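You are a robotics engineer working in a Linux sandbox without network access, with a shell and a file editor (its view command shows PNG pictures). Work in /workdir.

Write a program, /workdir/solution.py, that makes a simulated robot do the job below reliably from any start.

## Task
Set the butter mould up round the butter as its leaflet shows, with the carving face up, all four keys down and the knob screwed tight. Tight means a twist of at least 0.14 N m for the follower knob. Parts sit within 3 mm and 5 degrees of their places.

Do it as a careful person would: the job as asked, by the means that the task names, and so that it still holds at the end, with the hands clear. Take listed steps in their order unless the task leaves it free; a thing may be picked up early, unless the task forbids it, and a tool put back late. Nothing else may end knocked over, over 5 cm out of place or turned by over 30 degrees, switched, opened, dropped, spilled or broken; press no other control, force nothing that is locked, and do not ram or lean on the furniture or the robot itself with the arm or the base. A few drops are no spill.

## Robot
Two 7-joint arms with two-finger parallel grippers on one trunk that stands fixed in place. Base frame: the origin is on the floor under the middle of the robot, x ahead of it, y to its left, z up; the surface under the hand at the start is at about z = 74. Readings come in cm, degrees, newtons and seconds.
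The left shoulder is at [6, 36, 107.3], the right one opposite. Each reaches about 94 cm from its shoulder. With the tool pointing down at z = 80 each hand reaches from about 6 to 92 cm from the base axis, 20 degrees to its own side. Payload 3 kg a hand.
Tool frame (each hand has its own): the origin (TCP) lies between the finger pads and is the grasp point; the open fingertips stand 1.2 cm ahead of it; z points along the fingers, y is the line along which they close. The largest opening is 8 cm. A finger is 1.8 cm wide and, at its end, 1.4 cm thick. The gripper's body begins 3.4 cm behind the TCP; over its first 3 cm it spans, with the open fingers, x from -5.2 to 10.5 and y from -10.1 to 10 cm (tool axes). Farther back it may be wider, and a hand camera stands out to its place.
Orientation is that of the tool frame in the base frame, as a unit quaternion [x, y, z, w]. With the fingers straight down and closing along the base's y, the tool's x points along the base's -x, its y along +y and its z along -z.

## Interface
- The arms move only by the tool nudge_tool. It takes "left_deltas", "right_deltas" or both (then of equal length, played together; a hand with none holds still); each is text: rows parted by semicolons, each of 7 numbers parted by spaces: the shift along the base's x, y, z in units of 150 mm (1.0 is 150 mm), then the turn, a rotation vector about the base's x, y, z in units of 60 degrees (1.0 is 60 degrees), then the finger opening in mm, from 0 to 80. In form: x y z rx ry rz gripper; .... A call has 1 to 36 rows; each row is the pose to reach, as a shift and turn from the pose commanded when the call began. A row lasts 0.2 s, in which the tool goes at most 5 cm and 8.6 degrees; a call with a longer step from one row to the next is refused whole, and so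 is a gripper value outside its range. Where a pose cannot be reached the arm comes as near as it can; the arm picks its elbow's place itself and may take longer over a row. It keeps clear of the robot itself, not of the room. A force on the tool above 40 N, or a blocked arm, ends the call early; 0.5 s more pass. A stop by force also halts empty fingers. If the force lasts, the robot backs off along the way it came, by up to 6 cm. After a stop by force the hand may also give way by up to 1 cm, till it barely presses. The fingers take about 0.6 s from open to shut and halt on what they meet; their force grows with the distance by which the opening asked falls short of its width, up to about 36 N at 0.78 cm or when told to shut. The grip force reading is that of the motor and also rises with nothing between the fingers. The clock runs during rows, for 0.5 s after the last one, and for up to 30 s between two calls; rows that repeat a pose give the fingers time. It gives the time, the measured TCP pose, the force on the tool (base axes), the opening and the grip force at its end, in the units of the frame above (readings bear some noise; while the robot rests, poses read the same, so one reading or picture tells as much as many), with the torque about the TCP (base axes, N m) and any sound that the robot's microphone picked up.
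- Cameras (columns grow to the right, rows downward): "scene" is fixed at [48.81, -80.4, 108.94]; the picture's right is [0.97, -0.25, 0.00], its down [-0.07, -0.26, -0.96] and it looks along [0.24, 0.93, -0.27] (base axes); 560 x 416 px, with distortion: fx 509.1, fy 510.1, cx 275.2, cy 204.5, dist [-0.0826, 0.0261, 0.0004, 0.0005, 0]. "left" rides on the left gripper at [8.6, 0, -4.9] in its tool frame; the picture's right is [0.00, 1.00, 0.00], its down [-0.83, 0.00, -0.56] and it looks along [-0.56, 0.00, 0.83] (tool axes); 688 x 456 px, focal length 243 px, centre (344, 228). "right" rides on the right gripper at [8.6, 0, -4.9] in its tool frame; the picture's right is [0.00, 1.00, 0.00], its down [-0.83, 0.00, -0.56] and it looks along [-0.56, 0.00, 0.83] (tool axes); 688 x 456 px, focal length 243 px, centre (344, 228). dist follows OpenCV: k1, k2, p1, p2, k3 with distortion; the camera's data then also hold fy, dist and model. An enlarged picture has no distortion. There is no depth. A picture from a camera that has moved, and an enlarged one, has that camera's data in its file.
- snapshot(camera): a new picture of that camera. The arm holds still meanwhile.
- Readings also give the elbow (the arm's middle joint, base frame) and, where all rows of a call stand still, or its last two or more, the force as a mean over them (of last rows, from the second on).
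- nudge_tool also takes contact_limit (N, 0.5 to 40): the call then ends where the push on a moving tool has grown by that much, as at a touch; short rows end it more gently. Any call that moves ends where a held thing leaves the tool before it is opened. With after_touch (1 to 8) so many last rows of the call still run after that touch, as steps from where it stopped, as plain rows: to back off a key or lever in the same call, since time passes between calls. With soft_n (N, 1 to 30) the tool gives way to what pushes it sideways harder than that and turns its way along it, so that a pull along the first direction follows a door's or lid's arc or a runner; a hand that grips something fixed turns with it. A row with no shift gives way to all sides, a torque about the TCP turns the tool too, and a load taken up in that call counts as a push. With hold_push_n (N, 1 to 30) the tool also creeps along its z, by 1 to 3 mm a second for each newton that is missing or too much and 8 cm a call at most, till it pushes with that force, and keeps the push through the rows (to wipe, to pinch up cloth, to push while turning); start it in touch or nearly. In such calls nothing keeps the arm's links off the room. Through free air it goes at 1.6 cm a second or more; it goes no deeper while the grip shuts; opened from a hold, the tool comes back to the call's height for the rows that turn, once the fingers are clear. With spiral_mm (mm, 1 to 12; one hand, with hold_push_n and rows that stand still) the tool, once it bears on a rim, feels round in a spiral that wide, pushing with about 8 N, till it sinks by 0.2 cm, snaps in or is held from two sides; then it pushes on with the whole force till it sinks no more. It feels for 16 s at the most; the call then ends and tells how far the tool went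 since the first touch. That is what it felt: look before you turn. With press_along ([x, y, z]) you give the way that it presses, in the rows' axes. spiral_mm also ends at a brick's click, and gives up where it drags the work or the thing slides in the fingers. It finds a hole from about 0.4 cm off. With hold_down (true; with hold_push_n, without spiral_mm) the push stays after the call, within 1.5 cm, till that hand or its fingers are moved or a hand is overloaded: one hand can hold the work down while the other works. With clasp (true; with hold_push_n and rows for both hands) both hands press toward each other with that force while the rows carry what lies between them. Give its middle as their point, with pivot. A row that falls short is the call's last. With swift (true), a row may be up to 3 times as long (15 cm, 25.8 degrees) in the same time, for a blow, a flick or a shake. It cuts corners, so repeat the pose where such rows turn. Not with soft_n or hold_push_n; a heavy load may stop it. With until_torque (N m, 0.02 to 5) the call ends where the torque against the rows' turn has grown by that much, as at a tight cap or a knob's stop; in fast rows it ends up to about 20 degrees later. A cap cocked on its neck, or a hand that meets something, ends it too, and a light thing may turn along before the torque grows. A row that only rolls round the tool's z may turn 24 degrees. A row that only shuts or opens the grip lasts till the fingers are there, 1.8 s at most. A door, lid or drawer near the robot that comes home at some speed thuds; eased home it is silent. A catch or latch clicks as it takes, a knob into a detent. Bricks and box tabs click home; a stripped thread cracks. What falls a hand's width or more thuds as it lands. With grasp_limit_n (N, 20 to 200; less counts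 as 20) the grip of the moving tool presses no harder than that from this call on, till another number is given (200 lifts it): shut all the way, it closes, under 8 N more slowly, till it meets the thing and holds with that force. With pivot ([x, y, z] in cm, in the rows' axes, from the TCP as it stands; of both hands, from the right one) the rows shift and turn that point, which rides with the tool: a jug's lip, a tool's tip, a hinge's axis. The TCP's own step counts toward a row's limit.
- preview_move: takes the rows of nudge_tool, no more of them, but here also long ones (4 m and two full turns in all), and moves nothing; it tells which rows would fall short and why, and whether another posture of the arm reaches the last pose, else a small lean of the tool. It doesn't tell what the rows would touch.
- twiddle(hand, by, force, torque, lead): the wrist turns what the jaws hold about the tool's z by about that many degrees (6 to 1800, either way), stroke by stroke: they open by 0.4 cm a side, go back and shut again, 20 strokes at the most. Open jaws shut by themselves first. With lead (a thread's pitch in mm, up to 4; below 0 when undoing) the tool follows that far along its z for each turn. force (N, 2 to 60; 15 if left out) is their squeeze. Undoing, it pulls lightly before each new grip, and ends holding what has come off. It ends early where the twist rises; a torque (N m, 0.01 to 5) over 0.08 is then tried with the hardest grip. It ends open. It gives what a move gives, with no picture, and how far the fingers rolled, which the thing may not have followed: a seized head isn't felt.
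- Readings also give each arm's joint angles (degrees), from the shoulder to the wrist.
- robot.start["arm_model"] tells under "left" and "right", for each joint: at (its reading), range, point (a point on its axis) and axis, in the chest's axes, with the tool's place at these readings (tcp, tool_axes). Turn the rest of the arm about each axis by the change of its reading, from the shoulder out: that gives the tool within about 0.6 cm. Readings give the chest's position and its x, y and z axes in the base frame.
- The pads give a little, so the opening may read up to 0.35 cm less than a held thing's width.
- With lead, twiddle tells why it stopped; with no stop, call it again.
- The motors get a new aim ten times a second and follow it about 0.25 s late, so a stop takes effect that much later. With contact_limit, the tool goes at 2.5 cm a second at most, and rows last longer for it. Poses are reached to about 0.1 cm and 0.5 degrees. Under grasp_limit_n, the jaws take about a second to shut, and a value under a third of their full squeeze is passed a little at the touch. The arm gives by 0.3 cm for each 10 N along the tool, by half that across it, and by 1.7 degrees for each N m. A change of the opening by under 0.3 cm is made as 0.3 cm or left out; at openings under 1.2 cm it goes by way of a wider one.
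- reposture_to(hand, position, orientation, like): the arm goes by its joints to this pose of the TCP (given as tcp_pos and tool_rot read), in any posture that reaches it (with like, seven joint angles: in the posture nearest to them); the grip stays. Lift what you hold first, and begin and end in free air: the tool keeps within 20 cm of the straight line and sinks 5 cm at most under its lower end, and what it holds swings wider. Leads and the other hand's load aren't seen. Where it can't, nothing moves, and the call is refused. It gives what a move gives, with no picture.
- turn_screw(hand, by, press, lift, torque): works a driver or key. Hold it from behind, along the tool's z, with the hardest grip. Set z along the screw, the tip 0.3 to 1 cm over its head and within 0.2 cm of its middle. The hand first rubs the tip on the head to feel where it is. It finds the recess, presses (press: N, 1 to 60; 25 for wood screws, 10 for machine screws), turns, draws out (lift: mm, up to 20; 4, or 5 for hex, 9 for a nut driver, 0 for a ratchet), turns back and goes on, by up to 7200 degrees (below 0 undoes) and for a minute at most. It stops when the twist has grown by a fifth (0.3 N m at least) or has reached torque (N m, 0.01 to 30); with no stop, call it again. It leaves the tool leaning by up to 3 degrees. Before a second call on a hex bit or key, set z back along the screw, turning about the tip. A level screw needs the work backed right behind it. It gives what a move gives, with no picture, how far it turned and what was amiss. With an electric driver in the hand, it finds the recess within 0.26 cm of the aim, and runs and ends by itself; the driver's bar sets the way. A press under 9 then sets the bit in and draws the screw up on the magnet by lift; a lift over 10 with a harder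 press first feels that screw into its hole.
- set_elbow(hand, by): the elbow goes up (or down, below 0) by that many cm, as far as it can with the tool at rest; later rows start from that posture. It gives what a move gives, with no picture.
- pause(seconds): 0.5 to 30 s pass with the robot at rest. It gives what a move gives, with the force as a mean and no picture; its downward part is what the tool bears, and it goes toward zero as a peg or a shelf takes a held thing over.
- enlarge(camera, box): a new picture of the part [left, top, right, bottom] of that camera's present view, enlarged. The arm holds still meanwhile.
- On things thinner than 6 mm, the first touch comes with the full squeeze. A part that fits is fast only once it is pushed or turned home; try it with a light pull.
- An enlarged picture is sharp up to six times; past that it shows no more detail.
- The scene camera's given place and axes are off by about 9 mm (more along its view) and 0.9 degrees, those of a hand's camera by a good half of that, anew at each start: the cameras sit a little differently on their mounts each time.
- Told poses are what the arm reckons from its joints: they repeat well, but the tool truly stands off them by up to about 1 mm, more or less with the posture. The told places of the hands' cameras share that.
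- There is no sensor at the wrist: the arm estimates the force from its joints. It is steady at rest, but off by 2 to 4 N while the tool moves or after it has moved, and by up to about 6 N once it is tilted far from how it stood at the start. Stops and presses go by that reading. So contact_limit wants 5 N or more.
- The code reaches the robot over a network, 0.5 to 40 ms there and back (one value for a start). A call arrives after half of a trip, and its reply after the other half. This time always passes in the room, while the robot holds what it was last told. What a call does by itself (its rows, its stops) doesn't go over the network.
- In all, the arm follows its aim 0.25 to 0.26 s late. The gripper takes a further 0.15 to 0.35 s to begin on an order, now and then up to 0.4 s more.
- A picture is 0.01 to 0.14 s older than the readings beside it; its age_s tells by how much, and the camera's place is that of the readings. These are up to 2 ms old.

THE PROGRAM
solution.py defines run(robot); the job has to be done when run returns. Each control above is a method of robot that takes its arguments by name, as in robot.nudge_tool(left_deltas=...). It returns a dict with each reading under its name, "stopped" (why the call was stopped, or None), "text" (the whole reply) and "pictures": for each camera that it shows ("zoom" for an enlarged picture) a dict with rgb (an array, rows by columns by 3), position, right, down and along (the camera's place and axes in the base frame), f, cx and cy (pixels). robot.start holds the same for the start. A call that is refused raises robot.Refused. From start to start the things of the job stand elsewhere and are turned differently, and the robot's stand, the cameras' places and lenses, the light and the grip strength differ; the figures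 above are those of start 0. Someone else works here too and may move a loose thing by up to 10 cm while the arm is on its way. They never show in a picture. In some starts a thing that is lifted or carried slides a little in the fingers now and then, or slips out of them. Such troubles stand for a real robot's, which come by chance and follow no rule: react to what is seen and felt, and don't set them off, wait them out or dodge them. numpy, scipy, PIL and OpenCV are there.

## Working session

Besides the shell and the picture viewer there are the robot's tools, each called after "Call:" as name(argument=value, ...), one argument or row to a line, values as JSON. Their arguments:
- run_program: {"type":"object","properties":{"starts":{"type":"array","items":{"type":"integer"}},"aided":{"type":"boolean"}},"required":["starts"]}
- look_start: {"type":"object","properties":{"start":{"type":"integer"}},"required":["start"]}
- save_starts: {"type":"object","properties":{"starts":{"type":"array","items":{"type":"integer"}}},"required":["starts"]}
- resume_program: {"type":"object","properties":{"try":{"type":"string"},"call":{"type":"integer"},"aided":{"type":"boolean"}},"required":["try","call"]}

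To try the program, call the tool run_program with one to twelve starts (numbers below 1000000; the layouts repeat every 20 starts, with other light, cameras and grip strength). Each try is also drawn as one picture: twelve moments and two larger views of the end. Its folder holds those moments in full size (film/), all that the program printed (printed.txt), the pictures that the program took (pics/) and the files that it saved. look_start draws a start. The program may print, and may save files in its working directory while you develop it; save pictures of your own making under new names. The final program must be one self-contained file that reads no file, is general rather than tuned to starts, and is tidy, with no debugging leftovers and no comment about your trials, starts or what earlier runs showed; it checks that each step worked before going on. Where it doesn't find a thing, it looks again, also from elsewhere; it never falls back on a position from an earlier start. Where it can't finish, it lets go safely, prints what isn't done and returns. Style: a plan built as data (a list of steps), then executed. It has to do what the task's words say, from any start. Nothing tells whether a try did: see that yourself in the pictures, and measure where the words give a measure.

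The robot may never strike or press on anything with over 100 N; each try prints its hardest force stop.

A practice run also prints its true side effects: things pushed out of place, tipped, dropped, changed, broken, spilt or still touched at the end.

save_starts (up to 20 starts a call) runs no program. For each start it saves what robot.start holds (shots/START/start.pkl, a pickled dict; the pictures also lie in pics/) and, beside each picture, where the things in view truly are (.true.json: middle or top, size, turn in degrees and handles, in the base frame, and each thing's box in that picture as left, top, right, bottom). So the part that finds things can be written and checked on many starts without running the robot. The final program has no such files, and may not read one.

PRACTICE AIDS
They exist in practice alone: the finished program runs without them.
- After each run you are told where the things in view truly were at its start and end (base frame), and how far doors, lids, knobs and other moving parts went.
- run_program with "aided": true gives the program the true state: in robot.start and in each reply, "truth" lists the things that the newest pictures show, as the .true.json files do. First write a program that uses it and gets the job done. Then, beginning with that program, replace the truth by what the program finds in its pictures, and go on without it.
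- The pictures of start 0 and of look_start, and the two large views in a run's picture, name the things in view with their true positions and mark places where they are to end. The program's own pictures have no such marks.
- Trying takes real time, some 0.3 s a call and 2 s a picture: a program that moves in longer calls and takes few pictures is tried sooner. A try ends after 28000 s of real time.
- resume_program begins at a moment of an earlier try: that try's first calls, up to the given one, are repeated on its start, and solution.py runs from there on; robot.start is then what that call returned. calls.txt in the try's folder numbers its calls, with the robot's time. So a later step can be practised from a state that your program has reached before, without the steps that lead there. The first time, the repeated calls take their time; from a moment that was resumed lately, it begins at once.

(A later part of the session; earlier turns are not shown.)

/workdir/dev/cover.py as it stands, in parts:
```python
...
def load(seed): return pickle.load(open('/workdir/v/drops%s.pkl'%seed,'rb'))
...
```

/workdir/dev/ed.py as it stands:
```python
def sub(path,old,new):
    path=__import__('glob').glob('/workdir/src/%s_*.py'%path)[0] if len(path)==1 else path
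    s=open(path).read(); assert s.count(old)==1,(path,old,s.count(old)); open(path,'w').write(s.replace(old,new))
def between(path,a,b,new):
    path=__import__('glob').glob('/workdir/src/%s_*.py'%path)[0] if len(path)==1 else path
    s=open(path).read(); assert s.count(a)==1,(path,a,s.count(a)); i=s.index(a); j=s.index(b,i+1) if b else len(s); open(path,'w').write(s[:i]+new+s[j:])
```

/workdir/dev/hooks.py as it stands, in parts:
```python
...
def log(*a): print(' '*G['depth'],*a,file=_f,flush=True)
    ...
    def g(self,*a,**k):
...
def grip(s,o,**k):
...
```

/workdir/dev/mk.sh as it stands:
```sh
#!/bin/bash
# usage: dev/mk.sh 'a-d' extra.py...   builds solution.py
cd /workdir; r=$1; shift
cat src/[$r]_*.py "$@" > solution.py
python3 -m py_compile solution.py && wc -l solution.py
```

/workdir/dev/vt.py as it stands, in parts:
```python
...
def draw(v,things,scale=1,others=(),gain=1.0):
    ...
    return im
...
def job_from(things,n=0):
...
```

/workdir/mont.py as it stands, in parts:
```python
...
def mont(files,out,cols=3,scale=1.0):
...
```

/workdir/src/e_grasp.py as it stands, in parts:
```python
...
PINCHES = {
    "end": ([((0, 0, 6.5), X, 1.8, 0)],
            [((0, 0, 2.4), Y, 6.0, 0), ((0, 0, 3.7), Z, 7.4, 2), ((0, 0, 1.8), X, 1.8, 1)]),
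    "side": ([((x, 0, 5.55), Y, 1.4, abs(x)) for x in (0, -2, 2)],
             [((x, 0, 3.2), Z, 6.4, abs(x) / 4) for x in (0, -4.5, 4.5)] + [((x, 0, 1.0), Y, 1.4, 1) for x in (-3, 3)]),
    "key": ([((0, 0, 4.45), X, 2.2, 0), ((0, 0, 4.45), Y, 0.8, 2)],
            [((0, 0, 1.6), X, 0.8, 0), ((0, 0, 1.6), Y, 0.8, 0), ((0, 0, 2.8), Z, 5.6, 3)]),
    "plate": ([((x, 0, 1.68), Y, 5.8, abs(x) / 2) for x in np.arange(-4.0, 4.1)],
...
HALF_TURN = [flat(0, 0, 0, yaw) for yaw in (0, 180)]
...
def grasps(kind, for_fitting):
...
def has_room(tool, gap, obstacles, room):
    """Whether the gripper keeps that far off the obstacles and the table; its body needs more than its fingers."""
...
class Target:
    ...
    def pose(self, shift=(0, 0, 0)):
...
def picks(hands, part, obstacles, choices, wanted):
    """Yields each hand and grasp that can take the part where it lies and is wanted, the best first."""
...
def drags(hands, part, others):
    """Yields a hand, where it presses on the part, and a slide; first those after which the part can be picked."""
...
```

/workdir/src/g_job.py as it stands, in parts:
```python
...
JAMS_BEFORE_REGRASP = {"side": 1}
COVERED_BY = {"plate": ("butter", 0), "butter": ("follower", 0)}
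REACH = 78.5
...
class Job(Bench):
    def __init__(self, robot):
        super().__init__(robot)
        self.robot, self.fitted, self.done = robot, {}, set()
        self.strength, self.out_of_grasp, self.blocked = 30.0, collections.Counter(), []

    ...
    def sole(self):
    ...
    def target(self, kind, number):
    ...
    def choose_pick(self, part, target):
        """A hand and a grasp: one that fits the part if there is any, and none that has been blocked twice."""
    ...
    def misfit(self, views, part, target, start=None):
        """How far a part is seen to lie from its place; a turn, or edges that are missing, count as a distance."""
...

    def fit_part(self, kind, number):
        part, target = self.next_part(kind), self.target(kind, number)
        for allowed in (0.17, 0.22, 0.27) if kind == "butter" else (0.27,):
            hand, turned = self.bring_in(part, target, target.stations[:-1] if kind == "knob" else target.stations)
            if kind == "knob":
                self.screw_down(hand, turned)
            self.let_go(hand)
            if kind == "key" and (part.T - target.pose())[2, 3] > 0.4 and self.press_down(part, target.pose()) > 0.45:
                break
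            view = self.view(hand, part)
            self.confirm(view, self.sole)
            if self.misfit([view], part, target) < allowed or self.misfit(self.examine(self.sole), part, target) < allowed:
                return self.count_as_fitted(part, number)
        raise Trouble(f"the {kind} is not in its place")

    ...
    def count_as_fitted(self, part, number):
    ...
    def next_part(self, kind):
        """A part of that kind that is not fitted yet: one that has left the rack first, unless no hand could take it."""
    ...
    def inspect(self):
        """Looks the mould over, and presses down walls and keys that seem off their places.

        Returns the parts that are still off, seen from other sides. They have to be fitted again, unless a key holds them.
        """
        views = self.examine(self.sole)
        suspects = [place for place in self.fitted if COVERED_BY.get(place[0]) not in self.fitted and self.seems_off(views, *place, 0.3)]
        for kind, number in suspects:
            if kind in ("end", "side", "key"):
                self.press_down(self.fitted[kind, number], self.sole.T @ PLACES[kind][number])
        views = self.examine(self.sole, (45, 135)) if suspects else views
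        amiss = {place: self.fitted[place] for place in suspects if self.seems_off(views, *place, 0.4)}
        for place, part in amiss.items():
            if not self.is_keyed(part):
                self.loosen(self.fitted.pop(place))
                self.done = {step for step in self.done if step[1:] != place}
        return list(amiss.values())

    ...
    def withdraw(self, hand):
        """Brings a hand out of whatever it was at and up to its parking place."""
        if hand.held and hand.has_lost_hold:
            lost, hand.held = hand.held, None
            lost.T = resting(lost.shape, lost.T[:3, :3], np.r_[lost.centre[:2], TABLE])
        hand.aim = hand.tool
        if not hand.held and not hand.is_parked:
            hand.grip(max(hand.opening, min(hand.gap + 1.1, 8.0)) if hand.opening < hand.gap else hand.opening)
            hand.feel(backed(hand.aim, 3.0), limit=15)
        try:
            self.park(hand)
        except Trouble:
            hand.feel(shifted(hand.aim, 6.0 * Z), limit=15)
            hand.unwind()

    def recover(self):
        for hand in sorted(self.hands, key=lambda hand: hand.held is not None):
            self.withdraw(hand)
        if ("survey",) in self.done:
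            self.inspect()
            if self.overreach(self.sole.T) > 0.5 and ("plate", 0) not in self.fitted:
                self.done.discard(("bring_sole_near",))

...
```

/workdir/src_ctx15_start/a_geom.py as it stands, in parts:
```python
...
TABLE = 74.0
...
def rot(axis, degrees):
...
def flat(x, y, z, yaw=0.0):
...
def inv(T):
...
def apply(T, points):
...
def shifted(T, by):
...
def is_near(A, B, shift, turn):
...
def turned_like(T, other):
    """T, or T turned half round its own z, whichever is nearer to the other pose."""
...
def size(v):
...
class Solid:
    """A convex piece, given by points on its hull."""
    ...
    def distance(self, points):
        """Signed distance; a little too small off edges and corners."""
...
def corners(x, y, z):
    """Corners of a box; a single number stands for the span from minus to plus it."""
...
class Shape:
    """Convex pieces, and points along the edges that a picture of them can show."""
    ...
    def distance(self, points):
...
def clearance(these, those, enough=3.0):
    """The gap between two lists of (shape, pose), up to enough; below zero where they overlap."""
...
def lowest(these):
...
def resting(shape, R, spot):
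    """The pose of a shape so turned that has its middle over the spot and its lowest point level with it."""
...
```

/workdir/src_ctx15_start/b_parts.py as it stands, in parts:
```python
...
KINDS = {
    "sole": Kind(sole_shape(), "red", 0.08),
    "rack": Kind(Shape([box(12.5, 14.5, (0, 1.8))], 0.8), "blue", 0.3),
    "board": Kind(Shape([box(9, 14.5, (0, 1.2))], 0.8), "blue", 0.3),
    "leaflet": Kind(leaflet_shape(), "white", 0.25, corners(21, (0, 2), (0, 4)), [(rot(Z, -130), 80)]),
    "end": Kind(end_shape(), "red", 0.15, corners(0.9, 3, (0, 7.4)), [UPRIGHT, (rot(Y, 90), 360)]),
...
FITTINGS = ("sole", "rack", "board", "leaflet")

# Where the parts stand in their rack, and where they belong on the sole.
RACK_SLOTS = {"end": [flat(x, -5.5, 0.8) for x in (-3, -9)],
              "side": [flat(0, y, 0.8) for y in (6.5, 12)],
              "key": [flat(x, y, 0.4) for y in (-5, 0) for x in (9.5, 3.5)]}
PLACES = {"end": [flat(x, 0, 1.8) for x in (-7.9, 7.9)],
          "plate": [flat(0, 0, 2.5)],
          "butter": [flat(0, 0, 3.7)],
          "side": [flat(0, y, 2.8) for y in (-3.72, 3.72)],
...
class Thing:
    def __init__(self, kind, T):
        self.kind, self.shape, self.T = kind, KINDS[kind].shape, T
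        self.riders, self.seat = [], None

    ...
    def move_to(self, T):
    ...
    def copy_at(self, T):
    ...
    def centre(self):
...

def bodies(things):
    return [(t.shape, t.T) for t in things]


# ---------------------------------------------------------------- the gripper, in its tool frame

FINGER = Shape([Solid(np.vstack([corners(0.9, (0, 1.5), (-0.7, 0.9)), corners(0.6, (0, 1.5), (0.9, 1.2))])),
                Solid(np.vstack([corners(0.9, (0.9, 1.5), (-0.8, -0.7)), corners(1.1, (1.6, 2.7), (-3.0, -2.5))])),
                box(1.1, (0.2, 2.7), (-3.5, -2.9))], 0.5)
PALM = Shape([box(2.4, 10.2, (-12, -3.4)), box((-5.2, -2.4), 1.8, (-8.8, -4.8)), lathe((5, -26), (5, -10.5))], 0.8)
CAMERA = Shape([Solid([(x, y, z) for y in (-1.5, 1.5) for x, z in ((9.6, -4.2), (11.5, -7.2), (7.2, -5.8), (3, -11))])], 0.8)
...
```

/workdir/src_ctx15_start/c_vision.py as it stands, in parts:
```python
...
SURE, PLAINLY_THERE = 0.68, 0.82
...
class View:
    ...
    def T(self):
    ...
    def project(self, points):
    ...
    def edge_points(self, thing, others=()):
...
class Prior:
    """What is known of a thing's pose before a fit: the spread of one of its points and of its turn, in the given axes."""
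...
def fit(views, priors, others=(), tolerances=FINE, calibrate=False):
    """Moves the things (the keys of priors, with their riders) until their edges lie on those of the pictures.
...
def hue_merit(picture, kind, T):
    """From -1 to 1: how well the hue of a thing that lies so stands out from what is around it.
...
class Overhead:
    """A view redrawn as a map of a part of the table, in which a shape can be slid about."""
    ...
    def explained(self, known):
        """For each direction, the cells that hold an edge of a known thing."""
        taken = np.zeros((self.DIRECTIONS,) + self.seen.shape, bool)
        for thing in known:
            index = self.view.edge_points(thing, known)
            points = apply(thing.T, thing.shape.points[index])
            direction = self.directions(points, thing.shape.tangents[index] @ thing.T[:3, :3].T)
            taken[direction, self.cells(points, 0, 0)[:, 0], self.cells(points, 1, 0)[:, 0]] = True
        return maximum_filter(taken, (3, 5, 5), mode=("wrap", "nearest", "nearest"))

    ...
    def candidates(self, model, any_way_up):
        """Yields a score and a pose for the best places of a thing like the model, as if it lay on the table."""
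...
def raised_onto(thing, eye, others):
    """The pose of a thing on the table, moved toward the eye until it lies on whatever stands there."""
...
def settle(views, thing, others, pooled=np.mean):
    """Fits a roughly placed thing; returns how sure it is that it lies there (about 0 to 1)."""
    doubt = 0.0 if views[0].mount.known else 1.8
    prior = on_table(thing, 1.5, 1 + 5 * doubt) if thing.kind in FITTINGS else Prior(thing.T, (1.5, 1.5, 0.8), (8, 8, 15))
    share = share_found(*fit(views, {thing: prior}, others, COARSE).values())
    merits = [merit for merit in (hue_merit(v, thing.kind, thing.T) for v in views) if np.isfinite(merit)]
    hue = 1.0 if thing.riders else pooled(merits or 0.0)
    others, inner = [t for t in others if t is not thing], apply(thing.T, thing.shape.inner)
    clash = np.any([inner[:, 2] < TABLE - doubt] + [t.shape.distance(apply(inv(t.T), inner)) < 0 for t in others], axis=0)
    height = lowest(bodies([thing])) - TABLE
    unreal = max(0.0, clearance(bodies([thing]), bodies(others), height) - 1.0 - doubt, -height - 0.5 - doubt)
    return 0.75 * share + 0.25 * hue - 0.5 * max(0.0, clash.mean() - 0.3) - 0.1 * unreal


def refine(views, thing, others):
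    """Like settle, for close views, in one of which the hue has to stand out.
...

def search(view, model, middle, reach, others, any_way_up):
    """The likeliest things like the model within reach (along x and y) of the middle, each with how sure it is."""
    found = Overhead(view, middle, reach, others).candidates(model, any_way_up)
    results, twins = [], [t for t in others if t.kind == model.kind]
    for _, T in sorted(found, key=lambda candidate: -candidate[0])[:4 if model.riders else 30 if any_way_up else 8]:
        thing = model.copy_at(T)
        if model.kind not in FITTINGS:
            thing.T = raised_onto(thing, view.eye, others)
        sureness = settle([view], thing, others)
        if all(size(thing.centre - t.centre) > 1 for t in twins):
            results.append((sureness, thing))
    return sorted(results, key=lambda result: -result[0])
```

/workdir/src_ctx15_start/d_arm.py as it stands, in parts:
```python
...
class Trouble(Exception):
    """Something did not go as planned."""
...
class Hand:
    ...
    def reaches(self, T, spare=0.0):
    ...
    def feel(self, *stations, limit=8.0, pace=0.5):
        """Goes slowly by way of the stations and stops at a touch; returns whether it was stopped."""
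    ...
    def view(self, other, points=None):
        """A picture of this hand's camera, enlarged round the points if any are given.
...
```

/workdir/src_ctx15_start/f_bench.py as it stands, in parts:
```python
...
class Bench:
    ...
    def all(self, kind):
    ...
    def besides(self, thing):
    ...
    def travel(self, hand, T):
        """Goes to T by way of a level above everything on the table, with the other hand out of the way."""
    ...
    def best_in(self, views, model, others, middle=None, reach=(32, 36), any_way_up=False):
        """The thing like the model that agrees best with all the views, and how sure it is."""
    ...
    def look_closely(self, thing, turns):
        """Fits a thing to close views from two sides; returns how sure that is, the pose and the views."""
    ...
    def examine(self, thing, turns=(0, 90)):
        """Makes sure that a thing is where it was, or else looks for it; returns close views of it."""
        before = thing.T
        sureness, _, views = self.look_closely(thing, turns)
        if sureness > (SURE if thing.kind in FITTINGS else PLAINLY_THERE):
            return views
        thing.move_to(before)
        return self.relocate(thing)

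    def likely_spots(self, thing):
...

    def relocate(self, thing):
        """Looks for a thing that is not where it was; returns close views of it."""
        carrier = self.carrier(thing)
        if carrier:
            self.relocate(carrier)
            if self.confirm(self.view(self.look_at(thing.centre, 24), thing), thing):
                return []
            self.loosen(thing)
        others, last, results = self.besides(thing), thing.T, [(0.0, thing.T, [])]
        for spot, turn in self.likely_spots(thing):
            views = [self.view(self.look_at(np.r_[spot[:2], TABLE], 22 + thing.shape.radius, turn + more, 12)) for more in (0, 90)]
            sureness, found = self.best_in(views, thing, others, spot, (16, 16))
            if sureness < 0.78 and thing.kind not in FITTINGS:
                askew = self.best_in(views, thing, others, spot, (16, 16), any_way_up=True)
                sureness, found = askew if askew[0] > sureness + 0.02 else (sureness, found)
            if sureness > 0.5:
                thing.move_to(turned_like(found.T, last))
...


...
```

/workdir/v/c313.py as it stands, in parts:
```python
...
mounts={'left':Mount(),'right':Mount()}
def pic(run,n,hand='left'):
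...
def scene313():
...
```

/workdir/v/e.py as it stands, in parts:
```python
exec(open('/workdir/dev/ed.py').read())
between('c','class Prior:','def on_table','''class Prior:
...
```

View /workdir/v/a.png

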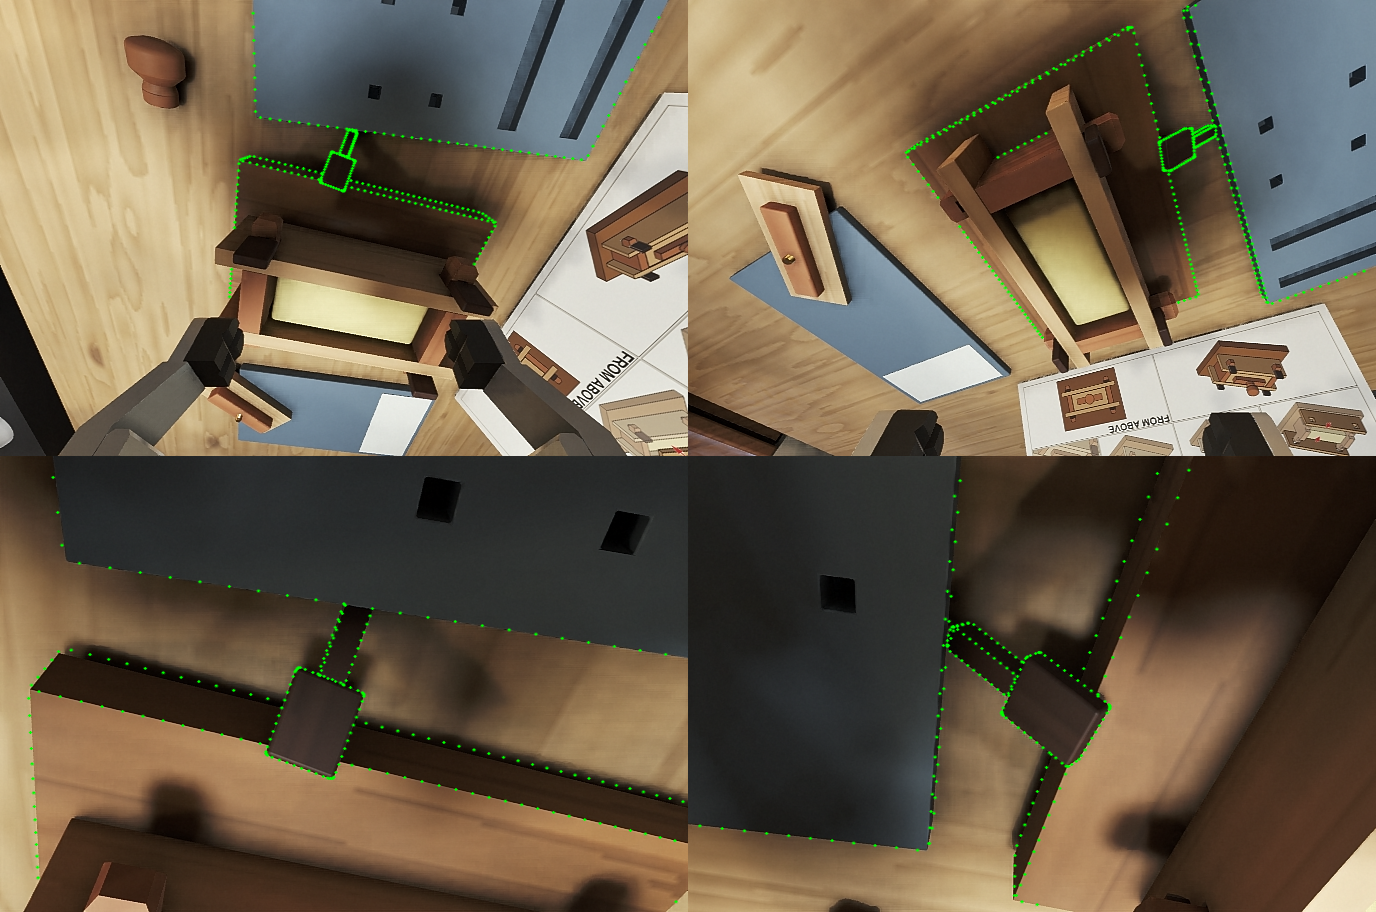

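```bash
cd /workdir; export OMP_NUM_THREADS=1 OPENBLAS_NUM_THREADS=1; awk 'NR>=335 && NR<=384 {printf "%s %s %s | ", $1,$2,substr($4,1,3)}' runs/083_start313/calls.txt; echo; cat > v/d313.py <<'E'
__name__='x'; exec(open('/workdir/v/c313.py').read())
th=scene313(); sole=th[0]; rack=th[-4]
e,S,R,L=pickle.load(open('/workdir/v/c313.pkl','rb')); mounts['left'].error=e; mounts['left'].known=True; sole.move_to(S); rack.T=R
R0=np.array([[0.985,-0.154,0.084],[0.02,0.579,0.815],[-0.174,-0.801,0.573]]).T; R0=Rotation.from_matrix(R0).as_matrix()
key=Thing('key',pose(np.array([60.275,18.83,75.847])-R0@[0,0,2.8],R0)); T0=key.T
th+=[Thing('leaflet',L),key]; j=job_from(th); j.fitted={('end',0):sole.riders[0],('end',1):sole.riders[1]}
for a,b in ((402,404),(423,425),(432,434)):
    key.T=T0; vs=[pic('083_start313',n) for n in (a,b)]
    s=refine(vs,key,th); print(a,'%.2f'%s,key.centre,key.T[:3,2],[round(hue_merit(v,'key',key.T),2) for v in vs])
key.T=T0; target=j.target('key',0)
t=time.time(); h,g=j.choose_pick(key,target); print('pick',h and h.name,g and (g.T[:3,3],g.T[:3,2],g.roll,g.opening),time.time()-t)
ob=bodies(j.besides(key))
for f in (True,False):
    c=list(itertools.islice(picks(j.hands,key,ob,list(grasps('key',f)),lambda h,g:True),6)); print(f,[(h.name,g.T[:3,3].round(1),g.T[:3,2].round(2),g.roll) for h,g in c])
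t=time.time(); d=next(drags(j.hands,key,j.besides(key)),None); print('drag',d and (d[0].name,d[1][:3,3],d[2]),time.time()-t)
for a,b in ((447,449),(467,469)):
    vs=[pic('083_start313',n) for n in (a,b)]; u=[pic('083_start313',n) for n in (a-5+(a==467)*0,a-3+(a==467))]
    s,f=j.best_in(u,key,j.besides(key),vs[0].eye+17*vs[0].T[:3,2],(16,16),any_way_up=True); k=f; print('fake',s,k.centre); s=refine(vs,k,j.besides(key)); print('  ',s,k.centre,lowest(bodies([k])),clearance(bodies([k]),bodies(th[-2:-1])))
E
python3 v/d313.py
```

```text
335 598.0 sna | 336 601.5 nud | 337 601.5 sna | 338 635.0 nud | 339 635.0 enl | 340 638.4 nud | 341 638.4 enl | 342 650.0 nud | 343 652.3 nud | 344 652.3 sna | 345 652.4 sna | 346 659.9 nud | 347 662.3 nud | 348 662.3 sna | 349 665.8 nud | 350 665.9 sna | 351 699.3 nud | 352 699.4 enl | 353 702.7 nud | 354 702.7 enl | 355 712.2 nud | 356 712.2 sna | 357 715.8 nud | 358 715.8 sna | 359 749.1 nud | 360 749.1 enl | 361 752.4 nud | 362 752.5 enl | 363 787.6 nud | 364 792.7 nud | 365 795.4 nud | 366 797.5 nud | 367 799.0 nud | 368 800.8 nud | 369 802.3 nud | 370 806.6 nud | 371 809.9 nud | 372 809.9 enl | 373 814.0 nud | 374 814.0 enl | 375 819.3 nud | 376 819.3 sna | 377 822.6 nud | 378 822.7 sna | 379 825.8 nud | 380 825.8 enl | 381 829.3 nud | 382 829.4 enl | 383 839.4 nud | 384 839.4 sna | 
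402 0.90 [60.275 18.83  75.844] [-0.174 -0.801  0.573] [np.float32(0.44), np.float32(1.0)]
423 0.80 [60.248 18.856 75.768] [-0.185 -0.802  0.567] [np.float32(0.51), np.float32(0.24)]
432 0.73 [61.176 19.057 76.308] [ 0.164  0.792 -0.588] [np.float64(nan), np.float32(1.0)]
pick None None 26.887321710586548
True []
False []
drag ('right', array([60.08 , 17.933, 78.147]), array([-3.696, -1.531,  0.   ])) 4.110644817352295
fake 0.7629213095086272 [87.316 20.648 76.956]
   0.7965156237077666 [87.834 20.461 77.098] 75.73138187444074 -0.14281413471877374
fake 0.8315607449959894 [87.406 20.417 76.254]
   0.8183692207827368 [87.547 20.891 76.494] 74.76769367305245 -0.14209305270501718
```

```bash
cd /workdir; export OMP_NUM_THREADS=1 OPENBLAS_NUM_THREADS=1; cat > v/e313.py <<'E'
__name__='x'; exec(open('/workdir/v/c313.py').read())
th=scene313(); sole=th[0]; rack=th[-4]
e,S,R,L=pickle.load(open('/workdir/v/c313.pkl','rb')); mounts['left'].error=e; mounts['left'].known=True; sole.move_to(S); rack.T=R
R0=np.array([[0.985,-0.154,0.084],[0.02,0.579,0.815],[-0.174,-0.801,0.573]]).T; R0=Rotation.from_matrix(R0).as_matrix()
key=Thing('key',pose(np.array([60.275,18.83,75.847])-R0@[0,0,2.8],R0)); T0=key.T
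th+=[Thing('leaflet',L),key]; j=job_from(th); j.fitted={('end',0):sole.riders[0],('end',1):sole.riders[1]}
E
cat > v/f313.py <<'E'
exec(open('/workdir/v/e313.py').read())
ims=[]
for a,b in ((423,425),(432,434)):
    key.T=T0; vs=[pic('083_start313',n) for n in (a,b)]
    s=settle(vs,key,th,np.max); sup=fit(vs,{key:Prior(key.T,1e-3,1e-3)},th,(0.05,))[key]; print(a,'%.2f'%s,key.centre,key.T[:3,2],sup,[round(float(hue_merit(v,'key',key.T)),2) for v in vs])
    ims+=[draw(v,[key],others=th,gain=1.6) for v in vs]
mont(ims,'/workdir/v/a.png',2)
key.T=T0; ob=bodies(j.besides(key))
for pin in (((0,0,1.6),X,.8,0),((0,0,2.1),X,.8,0),((0,0,3.7),X,2.2,0),((0,0,4.4),X,2.2,0),((0,0,4.4),Y,.8,0)):
    PINCHES['key']=(PINCHES['key'][0],[pin]); t=time.time()
    c=list(itertools.islice(picks(j.hands,key,ob,list(grasps('key',False)),lambda h,g:True),4)); print(pin[0],pin[2],[(h.name,g.T[:3,3].round(1).tolist(),g.T[:3,2].round(2).tolist(),g.roll,g.opening) for h,g in c],'%.1f'%(time.time()-t))
E
python3 v/f313.py
```

```text
423 0.80 [60.248 18.853 75.765] [-0.185 -0.801  0.57 ] [142.091 158.715] [0.51, 0.23]
432 0.70 [60.211 18.867 75.74 ] [-0.187 -0.795  0.577] [37.251 39.769] [nan, nan]
(0, 0, 1.6) 0.8 [] 4.6
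(0, 0, 2.1) 0.8 [] 4.4
(0, 0, 3.7) 2.2 [('left', [0.0, 0.0, 3.7], [0.0, -0.87, -0.5], 0, 3.8000000000000003), ('left', [0.0, 0.4, 4.0], [0.0, -0.87, -0.5], 0, 4.800000000000001), ('left', [0.0, 0.0, 3.7], [0.0, -0.87, -0.5], 4, np.float64(3.7999999999999923)), ('left', [0.0, 0.5, 3.8], [0.0, -0.97, -0.26], 0, 3.8000000000000003)] 0.3
(0, 0, 4.4) 2.2 [('left', [0.0, 0.9, 4.6], [0.0, -0.97, -0.26], 0, 4.800000000000001), ('left', [0.0, 1.0, 4.4], [0.0, -1.0, -0.0], 0, 4.800000000000001), ('left', [0.0, 0.9, 4.6], [0.0, -0.97, -0.26], -4, np.float64(4.799999999999992)), ('left', [0.0, 0.9, 4.2], [0.0, -0.97, 0.26], 0, 4.800000000000001)] 1.2
(0, 0, 4.4) 0.8 [] 3.1
```

View /workdir/v/a.png

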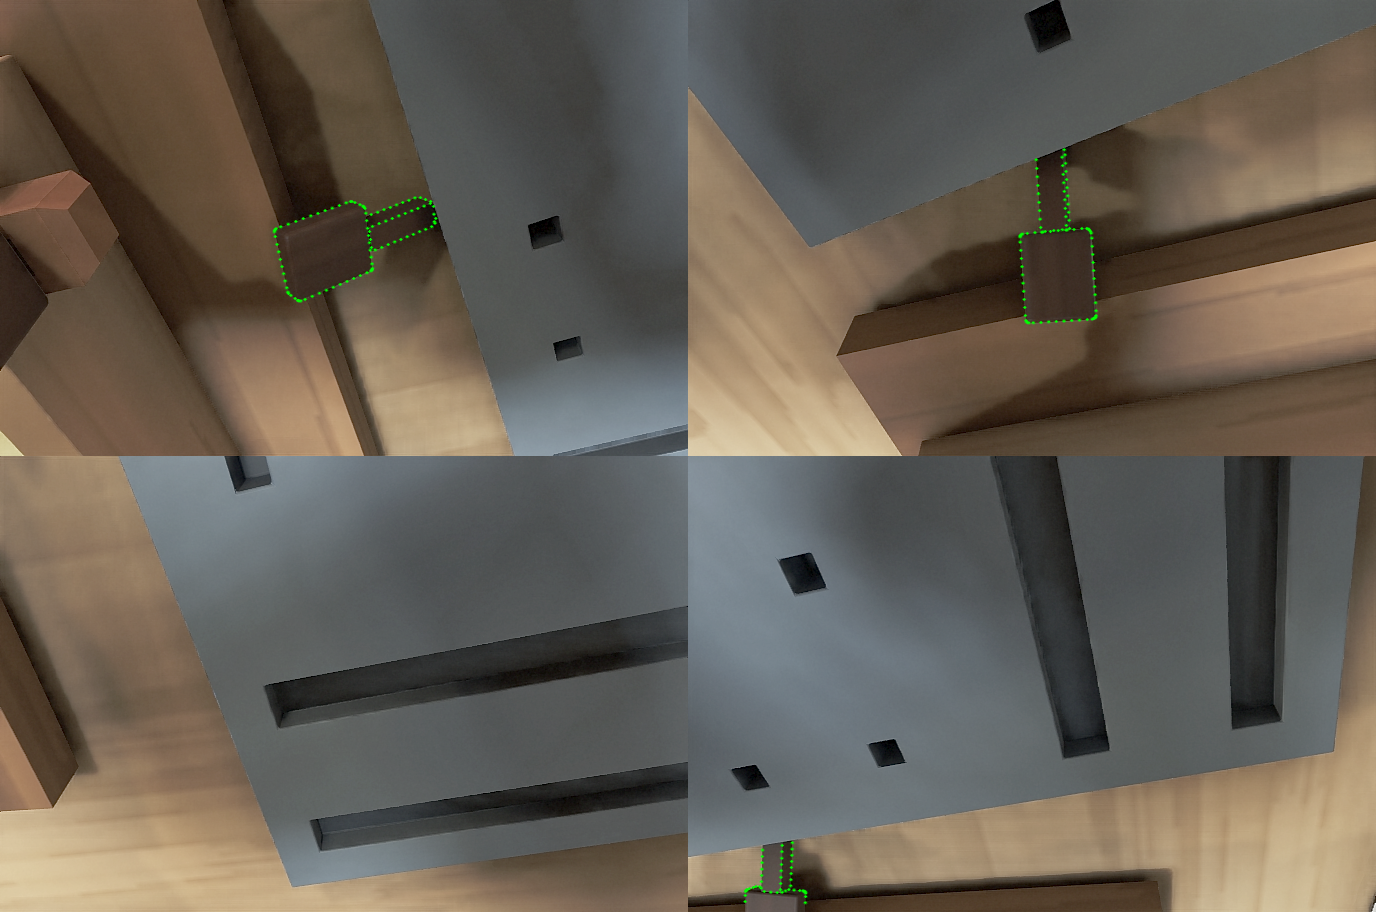

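```bash
cd /workdir; export OMP_NUM_THREADS=1 OPENBLAS_NUM_THREADS=1
python3 - <<'E'
exec(open('/workdir/dev/ed.py').read())
sub('e','''((0, 0, 1.6), Y, 0.8, 0), ((0, 0, 2.8), Z, 5.6, 3)]),''','''((0, 0, 1.6), Y, 0.8, 0), ((0, 0, 3.7), X, 2.2, 1), ((0, 0, 2.8), Z, 5.6, 3)]),''')
sub('c','''    return 0.75 * share + 0.25 * hue - 0.5 * max(0.0, clash.mean() - 0.3) - 0.1 * unreal
''','''    only_drawn = any(t.shape.distance(apply(inv(t.T), thing.centre)) < 1.5 for t in others if t.kind == "leaflet")
    return 0.75 * share + 0.25 * hue - 0.5 * max(0.0, clash.mean() - 0.3) - 0.1 * unreal - 0.4 * only_drawn
''')
sub('f','''        sureness, _, views = self.look_closely(thing, turns)
        if sureness > (SURE if thing.kind in FITTINGS else PLAINLY_THERE):
            return views
        thing.move_to(before)
        return self.relocate(thing)
''','''        sureness, T, views = self.look_closely(thing, turns)
        if sureness > (SURE if thing.kind in FITTINGS else PLAINLY_THERE):
            return views
        thing.move_to(before)
        return self.relocate(thing, (sureness, T, views))
''')
sub('f','''    def relocate(self, thing):
        """Looks for a thing that is not where it was; returns close views of it."""
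''','''    def relocate(self, thing, best_so_far=(0.0, None, [])):
        """Looks for a thing that is not plainly where it was; returns close views of it."""
''')
sub('f','''thing.T, [(0.0, thing.T, [])]''','''thing.T, [best_so_far]''')
sub('b','''def bodies(things):
    return [(t.shape, t.T) for t in things]
''','''def bodies(things):
    return [(t.shape, t.T) for t in things]


def fallen(part, others):
    """The pose in which a part that falls straight down first meets one of the others, or the table."""
    height = lowest(bodies([part])) - TABLE
    falls = (d for d in np.arange(0, height, 0.1) if clearance([(part.shape, shifted(part.T, -d * Z))], bodies(others), 0.0) < -0.15)
    return shifted(part.T, -next(falls, height) * Z)
''')
sub('g','''COVERED_BY = {"plate": ("butter", 0), "butter": ("follower", 0)}''','''SHUT_IN_BY = {"plate": ("butter", 0), "butter": ("side", 0)}''')
sub('g','''COVERED_BY.get(''','''SHUT_IN_BY.get(''')
sub('g','''        self.robot, self.fitted, self.done = robot, {}, set()
''','''        self.robot, self.fitted, self.done, self.dropped = robot, {}, set(), []
''')
sub('g','''            lost.T = resting(lost.shape, lost.T[:3, :3], np.r_[lost.centre[:2], TABLE])
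''','''            lost.T = fallen(lost, self.besides(lost))
            self.dropped.append(lost)
''')
sub('g','''    def recover(self):
        for hand in sorted(self.hands, key=lambda hand: hand.held is not None):
            self.withdraw(hand)
''','''    def recover(self):
        """Frees the hands and looks the mould over; a dropped part is found first, since it may hide others."""
        for hand in sorted(self.hands, key=lambda hand: hand.held is not None):
            self.withdraw(hand)
        while self.dropped:
            self.examine(self.dropped.pop())
''')
sub('g','''    def fit_part(self, kind, number):
        part, target = self.next_part(kind), self.target(kind, number)
''','''    def has_fallen_home(self, part, target):
        return (part.kind != "knob" and all(hand.held is not part for hand in self.hands)
                and is_near(turned_like(part.T, target.pose()), target.pose(), 0.3, 4.0)
                and self.misfit(self.examine(self.sole), part, target) < 0.17)

    def fit_part(self, kind, number):
        part, target = self.next_part(kind), self.target(kind, number)
        if self.has_fallen_home(part, target):
            return self.count_as_fitted(part, number)
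''')
E
cat > v/g313.py <<'E'
exec(open('/workdir/v/e313.py').read())
target=j.target('key',0); t=time.time(); h,g=j.choose_pick(key,target); print('pick',h and h.name,g and (g.T[:3,3],g.T[:3,2],g.roll,g.opening),'%.0fs'%(time.time()-t))
for ns in ((397,399),(419,421),(428,430)):
    u=[pic('083_start313',n) for n in ns]
    for awu in (False,True):
        s,f=j.best_in(u,key,j.besides(key),key.centre,(16,16),any_way_up=awu); print(ns,awu,'%.2f'%s,f.centre,f.T[:3,2])
for n in (438,472):
    s,f=j.best_in([pic('083_start313',n)],key,j.besides(key)); print(n,'%.2f'%s,f.centre,f.T[:3,2])
E
python3 v/g313.py; ls runs/083_start316/pics/*.png | sed 's/.*\///; s/.png//' | awk -F_ '$1>=400 && $1<500' | tr '\n' ' '
```

```text
pick left (array([0. , 0. , 3.7]), array([ 0.   , -0.866, -0.5  ]), 0, 3.8000000000000003) 23s
(397, 399) False 0.64 [60.287 18.937 75.505] [-0.195 -0.972  0.132]
(397, 399) True 0.81 [60.249 18.791 76.022] [-0.159 -0.785  0.598]
(419, 421) False 0.54 [60.096 17.836 75.059] [0.04  0.991 0.128]
(419, 421) True 0.77 [72.895 33.937 76.036] [-0.219  0.946  0.237]
(428, 430) False 0.69 [55.59  17.141 75.47 ] [0.982 0.001 0.188]
(428, 430) True 0.72 [46.733 24.28  76.575] [ 0.556 -0.083  0.827]
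438 0.42 [85.956  1.875 77.396] [ 0.854 -0.504  0.131]
472 0.42 [85.91   1.817 77.38 ] [ 0.852 -0.508  0.124]
400_zoom 405_zoom 407_zoom 409_zoom 413_zoom 416_zoom 418_zoom 421_right 423_right 425_zoom 427_zoom 430_left 431_right 435_right 437_right 439_zoom 441_zoom 443_right 445_right 447_zoom 450_zoom 452_zoom 454_right 459_right 462_right 464_right 469_zoom 471_zoom 474_zoom 476_zoom 478_zoom 480_zoom 482_right 484_right 488_left 489_right 492_right 494_right 497_zoom 499_zoom 
```

```bash
cd /workdir; export OMP_NUM_THREADS=1 OPENBLAS_NUM_THREADS=1; cat > v/h313.py <<'E'
exec(open('/workdir/v/e313.py').read())
ot=j.besides(key); c0=key.centre
for n in (419,421,428,430):
    v=pic('083_start313',n); t=time.time()
    C=sorted(Overhead(v,c0,(16,16),ot).candidates(key,True),key=lambda c:-c[0]); px=v.project(np.array([apply(T,key.shape.centre) for _,T in C[:400]])); p0=v.project(c0)
    groups=[]
    for i,p in enumerate(px[:30]):
        for g in groups:
            if size(p-g[0])<20: g[1]+=1; break
        else: groups.append([p,1])
    near=np.flatnonzero(np.linalg.norm(px-p0,axis=1)<12)
    res=[]
    for i in near[:8]:
        k=key.copy_at(C[i][1]); k.T=raised_onto(k,v.eye,ot); res.append('%d:%.2f>%.2f/%.1f'%(i,C[i][0],settle([v],k,ot),size(k.centre-c0)))
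    k=key.copy_at(T0); print(n,p0.round(),'top %.2f'%C[0][0],[(g[0].round().tolist(),g[1]) for g in groups],res,'true %.2f'%settle([v],k,ot),'%.0fs'%(time.time()-t))
mont([pic('083_start313',n).rgb[...,::-1] for n in (419,421,428,430)],'/workdir/v/a.png',2)
E
python3 v/h313.py
```

```text
419 [217. 140.] top -0.54 [([341.0, 218.0], 15), ([297.0, 222.0], 14), ([225.0, 134.0], 1)] ['12:-0.57>0.74/3.6', '43:-0.66>0.61/1.8', '48:-0.67>0.70/1.3', '54:-0.68>0.60/1.9', '59:-0.68>0.68/1.7', '67:-0.70>0.69/1.4', '68:-0.70>0.69/1.6', '69:-0.70>0.71/1.4'] true 0.80 13s
421 [316. 257.] top -0.66 [([324.0, 260.0], 26), ([296.0, 264.0], 2), ([391.0, 228.0], 1), ([281.0, 301.0], 1)] ['0:-0.66>0.87/1.5', '1:-0.67>0.86/1.6', '2:-0.69>0.78/4.1', '3:-0.70>0.78/4.1', '4:-0.70>0.71/1.5', '5:-0.70>0.75/2.8', '6:-0.71>0.81/2.8', '7:-0.71>0.70/2.2'] true 0.41 10s
428 [344. 182.] top -0.53 [([447.0, 271.0], 19), ([481.0, 262.0], 3), ([514.0, 254.0], 7), ([536.0, 245.0], 1)] ['40:-0.67>0.79/0.4', '55:-0.69>0.87/0.1', '56:-0.69>0.69/0.7', '57:-0.69>0.76/0.2', '60:-0.69>0.56/0.6', '62:-0.70>0.67/0.8', '65:-0.70>0.79/0.2', '67:-0.70>0.58/0.9'] true 0.87 11s
430 [346. 182.] top -0.65 [([481.0, 30.0], 10), ([345.0, 168.0], 10), ([306.0, 309.0], 1), ([209.0, 195.0], 4), ([483.0, 56.0], 1), ([335.0, 203.0], 1), ([183.0, 168.0], 2), ([534.0, 267.0], 1)] ['7:-0.69>0.50/1.1', '9:-0.70>0.50/1.1', '10:-0.70>0.52/0.7', '11:-0.71>0.55/0.8', '14:-0.72>0.55/0.8', '15:-0.72>0.51/0.7', '17:-0.73>0.57/0.9', '23:-0.75>0.55/0.2'] true 0.77 12s
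```

View /workdir/v/a.png

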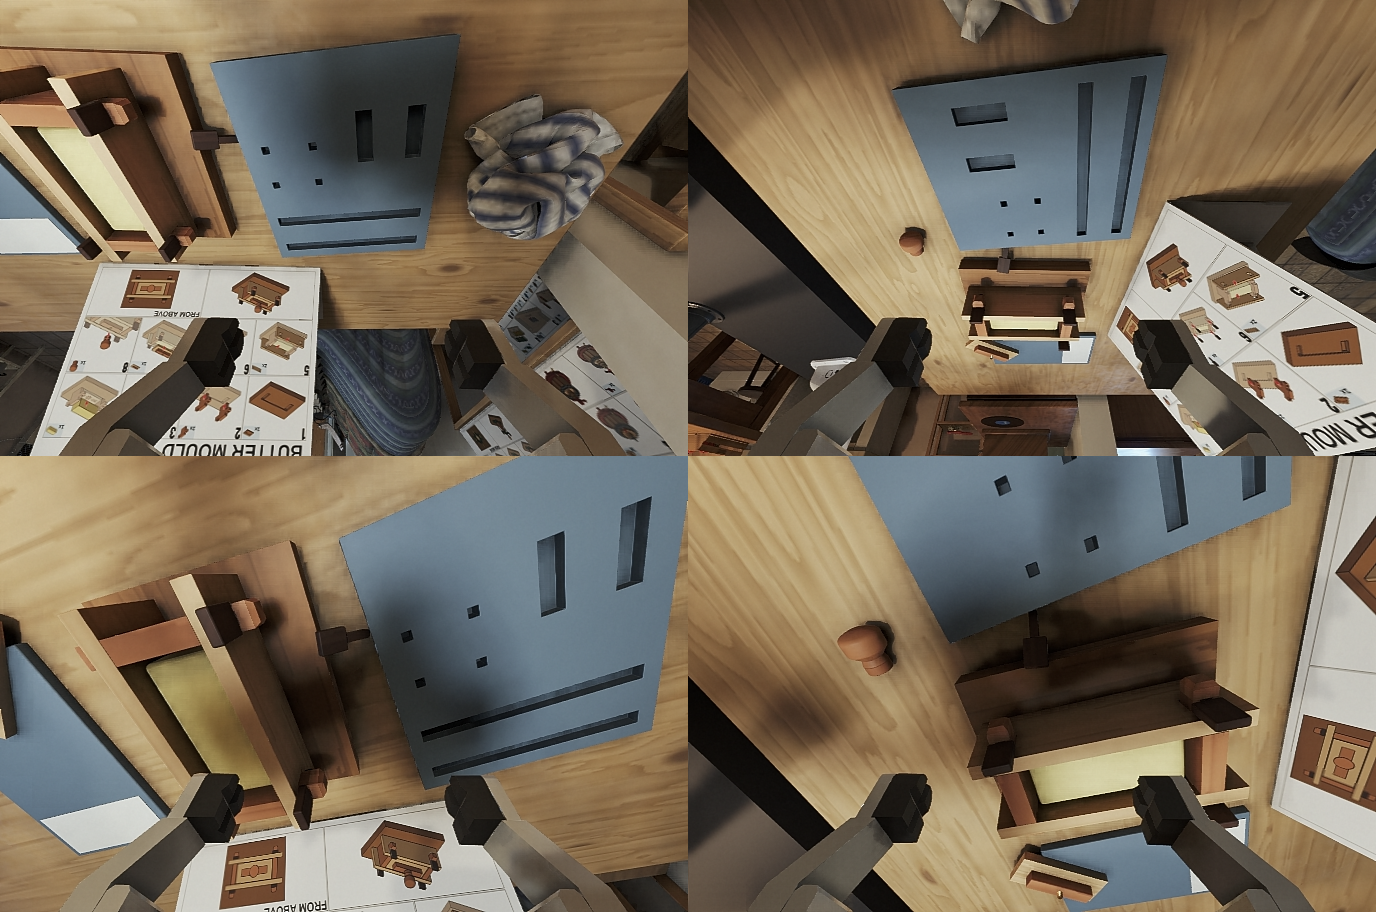

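```bash
cd /workdir; export OMP_NUM_THREADS=1 OPENBLAS_NUM_THREADS=1
python3 - <<'E'
exec(open('/workdir/dev/ed.py').read())
sub('b','''# Where the parts stand in their rack, and where they belong on the sole.
RACK_SLOTS = {"end": [flat(x, -5.5, 0.8) for x in (-3, -9)],
              "side": [flat(0, y, 0.8) for y in (6.5, 12)],
              "key": [flat(x, y, 0.4) for y in (-5, 0) for x in (9.5, 3.5)]}
''','''# Where the parts stand in their rack, and where they belong on the sole.
RACK_SLOTS = {"end": [flat(x, -5.5, 0.8) for x in (-3, -9)],
              "side": [flat(0, y, 0.8) for y in (6.5, 12)],
              "key": [flat(x, y, 0.4) for y in (-5, 0) for x in (9.5, 3.5)]}
SLOT_RIMS = Shape([Solid(apply(flat(*slot[:2, 3], 1.8), corners(x, y, (0, 0.01))))
                   for kind, x, y in (("end", 1.0, 3.1), ("side", 10.9, 0.8), ("key", 0.5, 0.5)) for slot in RACK_SLOTS[kind]], 0.6)
''')
sub('b','''    def __init__(self, kind, T):
        self.kind, self.shape, self.T = kind, KINDS[kind].shape, T
''','''    def __init__(self, kind, T, shape=None):
        self.kind, self.shape, self.T = kind, shape or KINDS[kind].shape, T
''')
sub('c','''        for thing in known:
            index = self.view.edge_points(thing, known)
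''','''        for thing in known + [Thing("rack", t.T, SLOT_RIMS) for t in known if t.kind == "rack"]:
            index = self.view.edge_points(thing, known)
''')
sub('c','''    found = Overhead(view, middle, reach, others).candidates(model, any_way_up)
    results, twins = [], [t for t in others if t.kind == model.kind]
    for _, T in sorted(found, key=lambda candidate: -candidate[0])[:4 if model.riders else 30 if any_way_up else 8]:
''','''    found = sorted(Overhead(view, middle, reach, others).candidates(model, any_way_up), key=lambda candidate: -candidate[0])
    results, twins = [], [t for t in others if t.kind == model.kind]
    poses = spread_out([T for _, T in found], model.shape)
    for T in itertools.islice(poses, 4 if model.riders else 40 if any_way_up else 8):
''')
sub('c','''def search(view, model''','''def spread_out(poses, shape, most=14):
    """Yields the poses, but only so many of them at any one spot."""
    taken = np.zeros((0, 2))
    for T in poses:
        spot = apply(T, shape.centre)[:2]
        if np.sum(np.linalg.norm(taken - spot, axis=1) < 2.5) < most:
            taken = np.vstack([taken, spot])
            yield T


def search(view, model''')
E
cat > v/g313.py <<'E'
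exec(open('/workdir/v/e313.py').read())
kn=j.all('knob')[0]; s,f=j.best_in([pic('083_start313',n) for n in (421,430)],kn,j.besides(kn),kn.centre,(8,8)); kn.T=f.T; print('knob',s,kn.centre)
v=pic('083_start313',428); cv2.imwrite('/workdir/v/a.png',draw(v,[rack,Thing('rack',rack.T,SLOT_RIMS)],1.5))
for ns in ((397,399),(419,421),(428,430)):
    u=[pic('083_start313',n) for n in ns]
    for awu in (False,True):
        t=time.time(); s,f=j.best_in(u,key,j.besides(key),key.centre,(16,16),any_way_up=awu); print(ns,awu,'%.2f'%s,f.centre,f.T[:3,2],'%.0fs'%(time.time()-t))
E
python3 v/g313.py
```

```text
knob 0.95167396873004 [44.901 22.372 75.686]
(397, 399) False 0.64 [60.287 18.937 75.505] [-0.195 -0.972  0.132] 3s
(397, 399) True 0.80 [60.224 18.736 76.01 ] [-0.145 -0.75   0.645] 30s
(419, 421) False 0.50 [60.103 17.732 75.001] [0.024 0.991 0.13 ] 3s
(419, 421) True 0.71 [59.132 21.232 77.709] [-0.352  0.284  0.892] 25s
(428, 430) False 0.66 [60.333 18.869 75.288] [-0.132 -0.981  0.143] 2s
(428, 430) True 0.83 [60.248 18.872 75.829] [-0.182 -0.822  0.539] 26s
```

View /workdir/v/a.png

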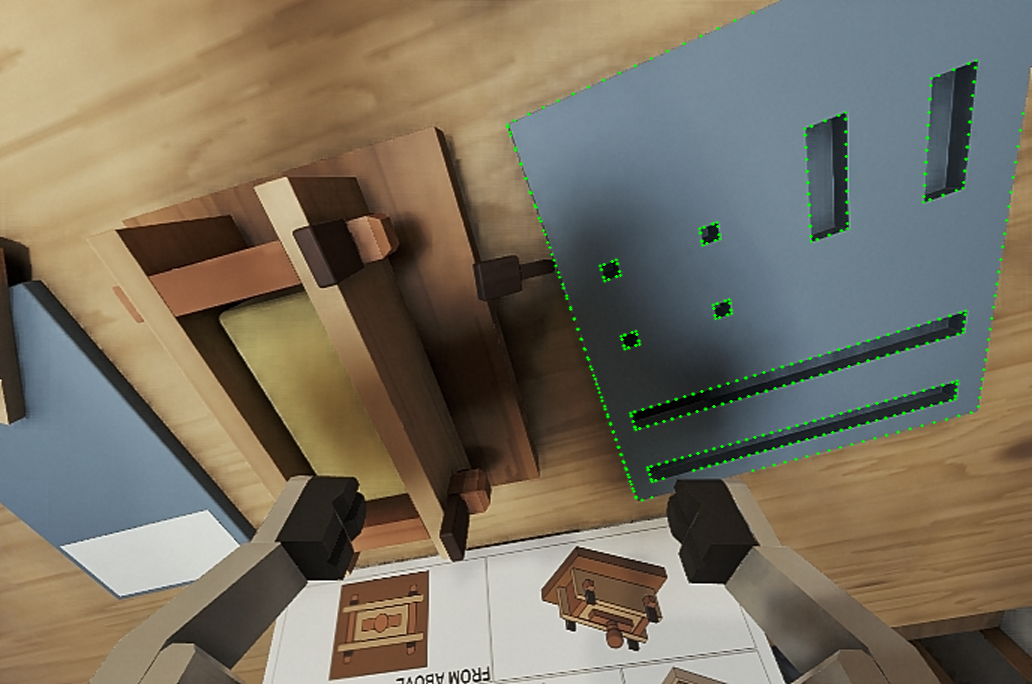

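```bash
cd /workdir; export OMP_NUM_THREADS=1 OPENBLAS_NUM_THREADS=1; cat > dev/inj15.py <<'E'

# ======== injected drops
ONCE=set()
_adv=Job.advance
def advance(s,hand,target,here,there):
    k=hand.held.kind
    if k in ('follower','butter') and there is target.stations[-1] and k not in ONCE:
        ONCE.add(k); log('INJECT drop',k)
        if k=='butter': hand.feel(target.pose((0,0,0.4))@inv(hand.hold))
        hand.grip(hand.width+1.2); raise Trouble('injected '+k)
    return _adv(s,hand,target,here,there)
Job.advance=advance
_pick=Job.pick
def pick(s,part,target):
    hand=_pick(s,part,target)
    if part.kind=='key' and ('key',2) in s.fitted and 'key' not in ONCE:
        ONCE.add('key'); ob=bodies(s.besides(part))
        for sg,x,S in itertools.product(sorted((1,-1),key=lambda g:-g*s.sole.T[1,1]),(-3,0,3),HALF_TURN):
            T=s.sole.T@pose((x,sg*13.0,0.15),rot(X,sg*8))@S; tool=T@inv(hand.hold)
            if hand.reaches(tool) and has_room(tool,4,ob,0.1) and clearance([(part.shape,T)],ob)>0.1:
                log('INJECT drop key',T[:3,3]); s.travel(hand,shifted(tool,3*Z)); hand.feel(tool); hand.grip(4.0); hand.feel(shifted(hand.aim,5*Z)); raise Trouble('injected key')
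        log('INJECT no spot')
    return hand
Job.pick=pick
E
dev/mk.sh a-h dev/hooks.py dev/inj15.py
cat > v/mc_key.py <<'E'
exec(open('/workdir/v/e313.py').read())
rng=np.random.default_rng(int(sys.argv[1])); ot=j.besides(key); ob=bodies(ot); ch=list(grasps('key',True))+list(grasps('key',False)); n=0; bad=0
while n<45:
    mode=rng.choice(['flat','lean','lean','edge'])
    R=rot(Z,rng.uniform(0,360))@(rot(X,90) if mode=='flat' else rot(Y,82) if mode=='edge' else rot(X,rng.choice([50,60,70,115,125])))
    T=resting(key.shape,R,np.r_[apply(sole.T,(rng.uniform(-15,15),rng.uniform(4,15),0))[:2],TABLE+12]); key.T=T; key.T=shifted(fallen(key,ot),0.2*Z)
    h=lowest(bodies([key]))-TABLE
    if mode=='lean' and not (h<0.6 and clearance(bodies([key]),ob)<0.2): continue
    if mode!='lean' and h>0.6 and min(t.shape.distance(apply(inv(t.T),np.r_[key.centre[:2],h+TABLE-0.3])) for t in ot)>0: continue
    n+=1; t=time.time(); c=next(picks(j.hands,key,ob,ch,lambda *_:True),None); d=None
    if not c: bad+=1; d=next(drags(j.hands,key,ot),None)
    print(mode,apply(inv(sole.T),key.centre).round(1),key.T[:3,2].round(1),'w%.1f'%c[1].width if c else 'NONE drag %s'%(d and d[2].round(1)),'%.0fs'%(time.time()-t),flush=True)
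print(bad,n)
E
nohup python3 v/mc_key.py 1 > v/mc_key.txt 2>&1 &
```

```text
2226 solution.py
```

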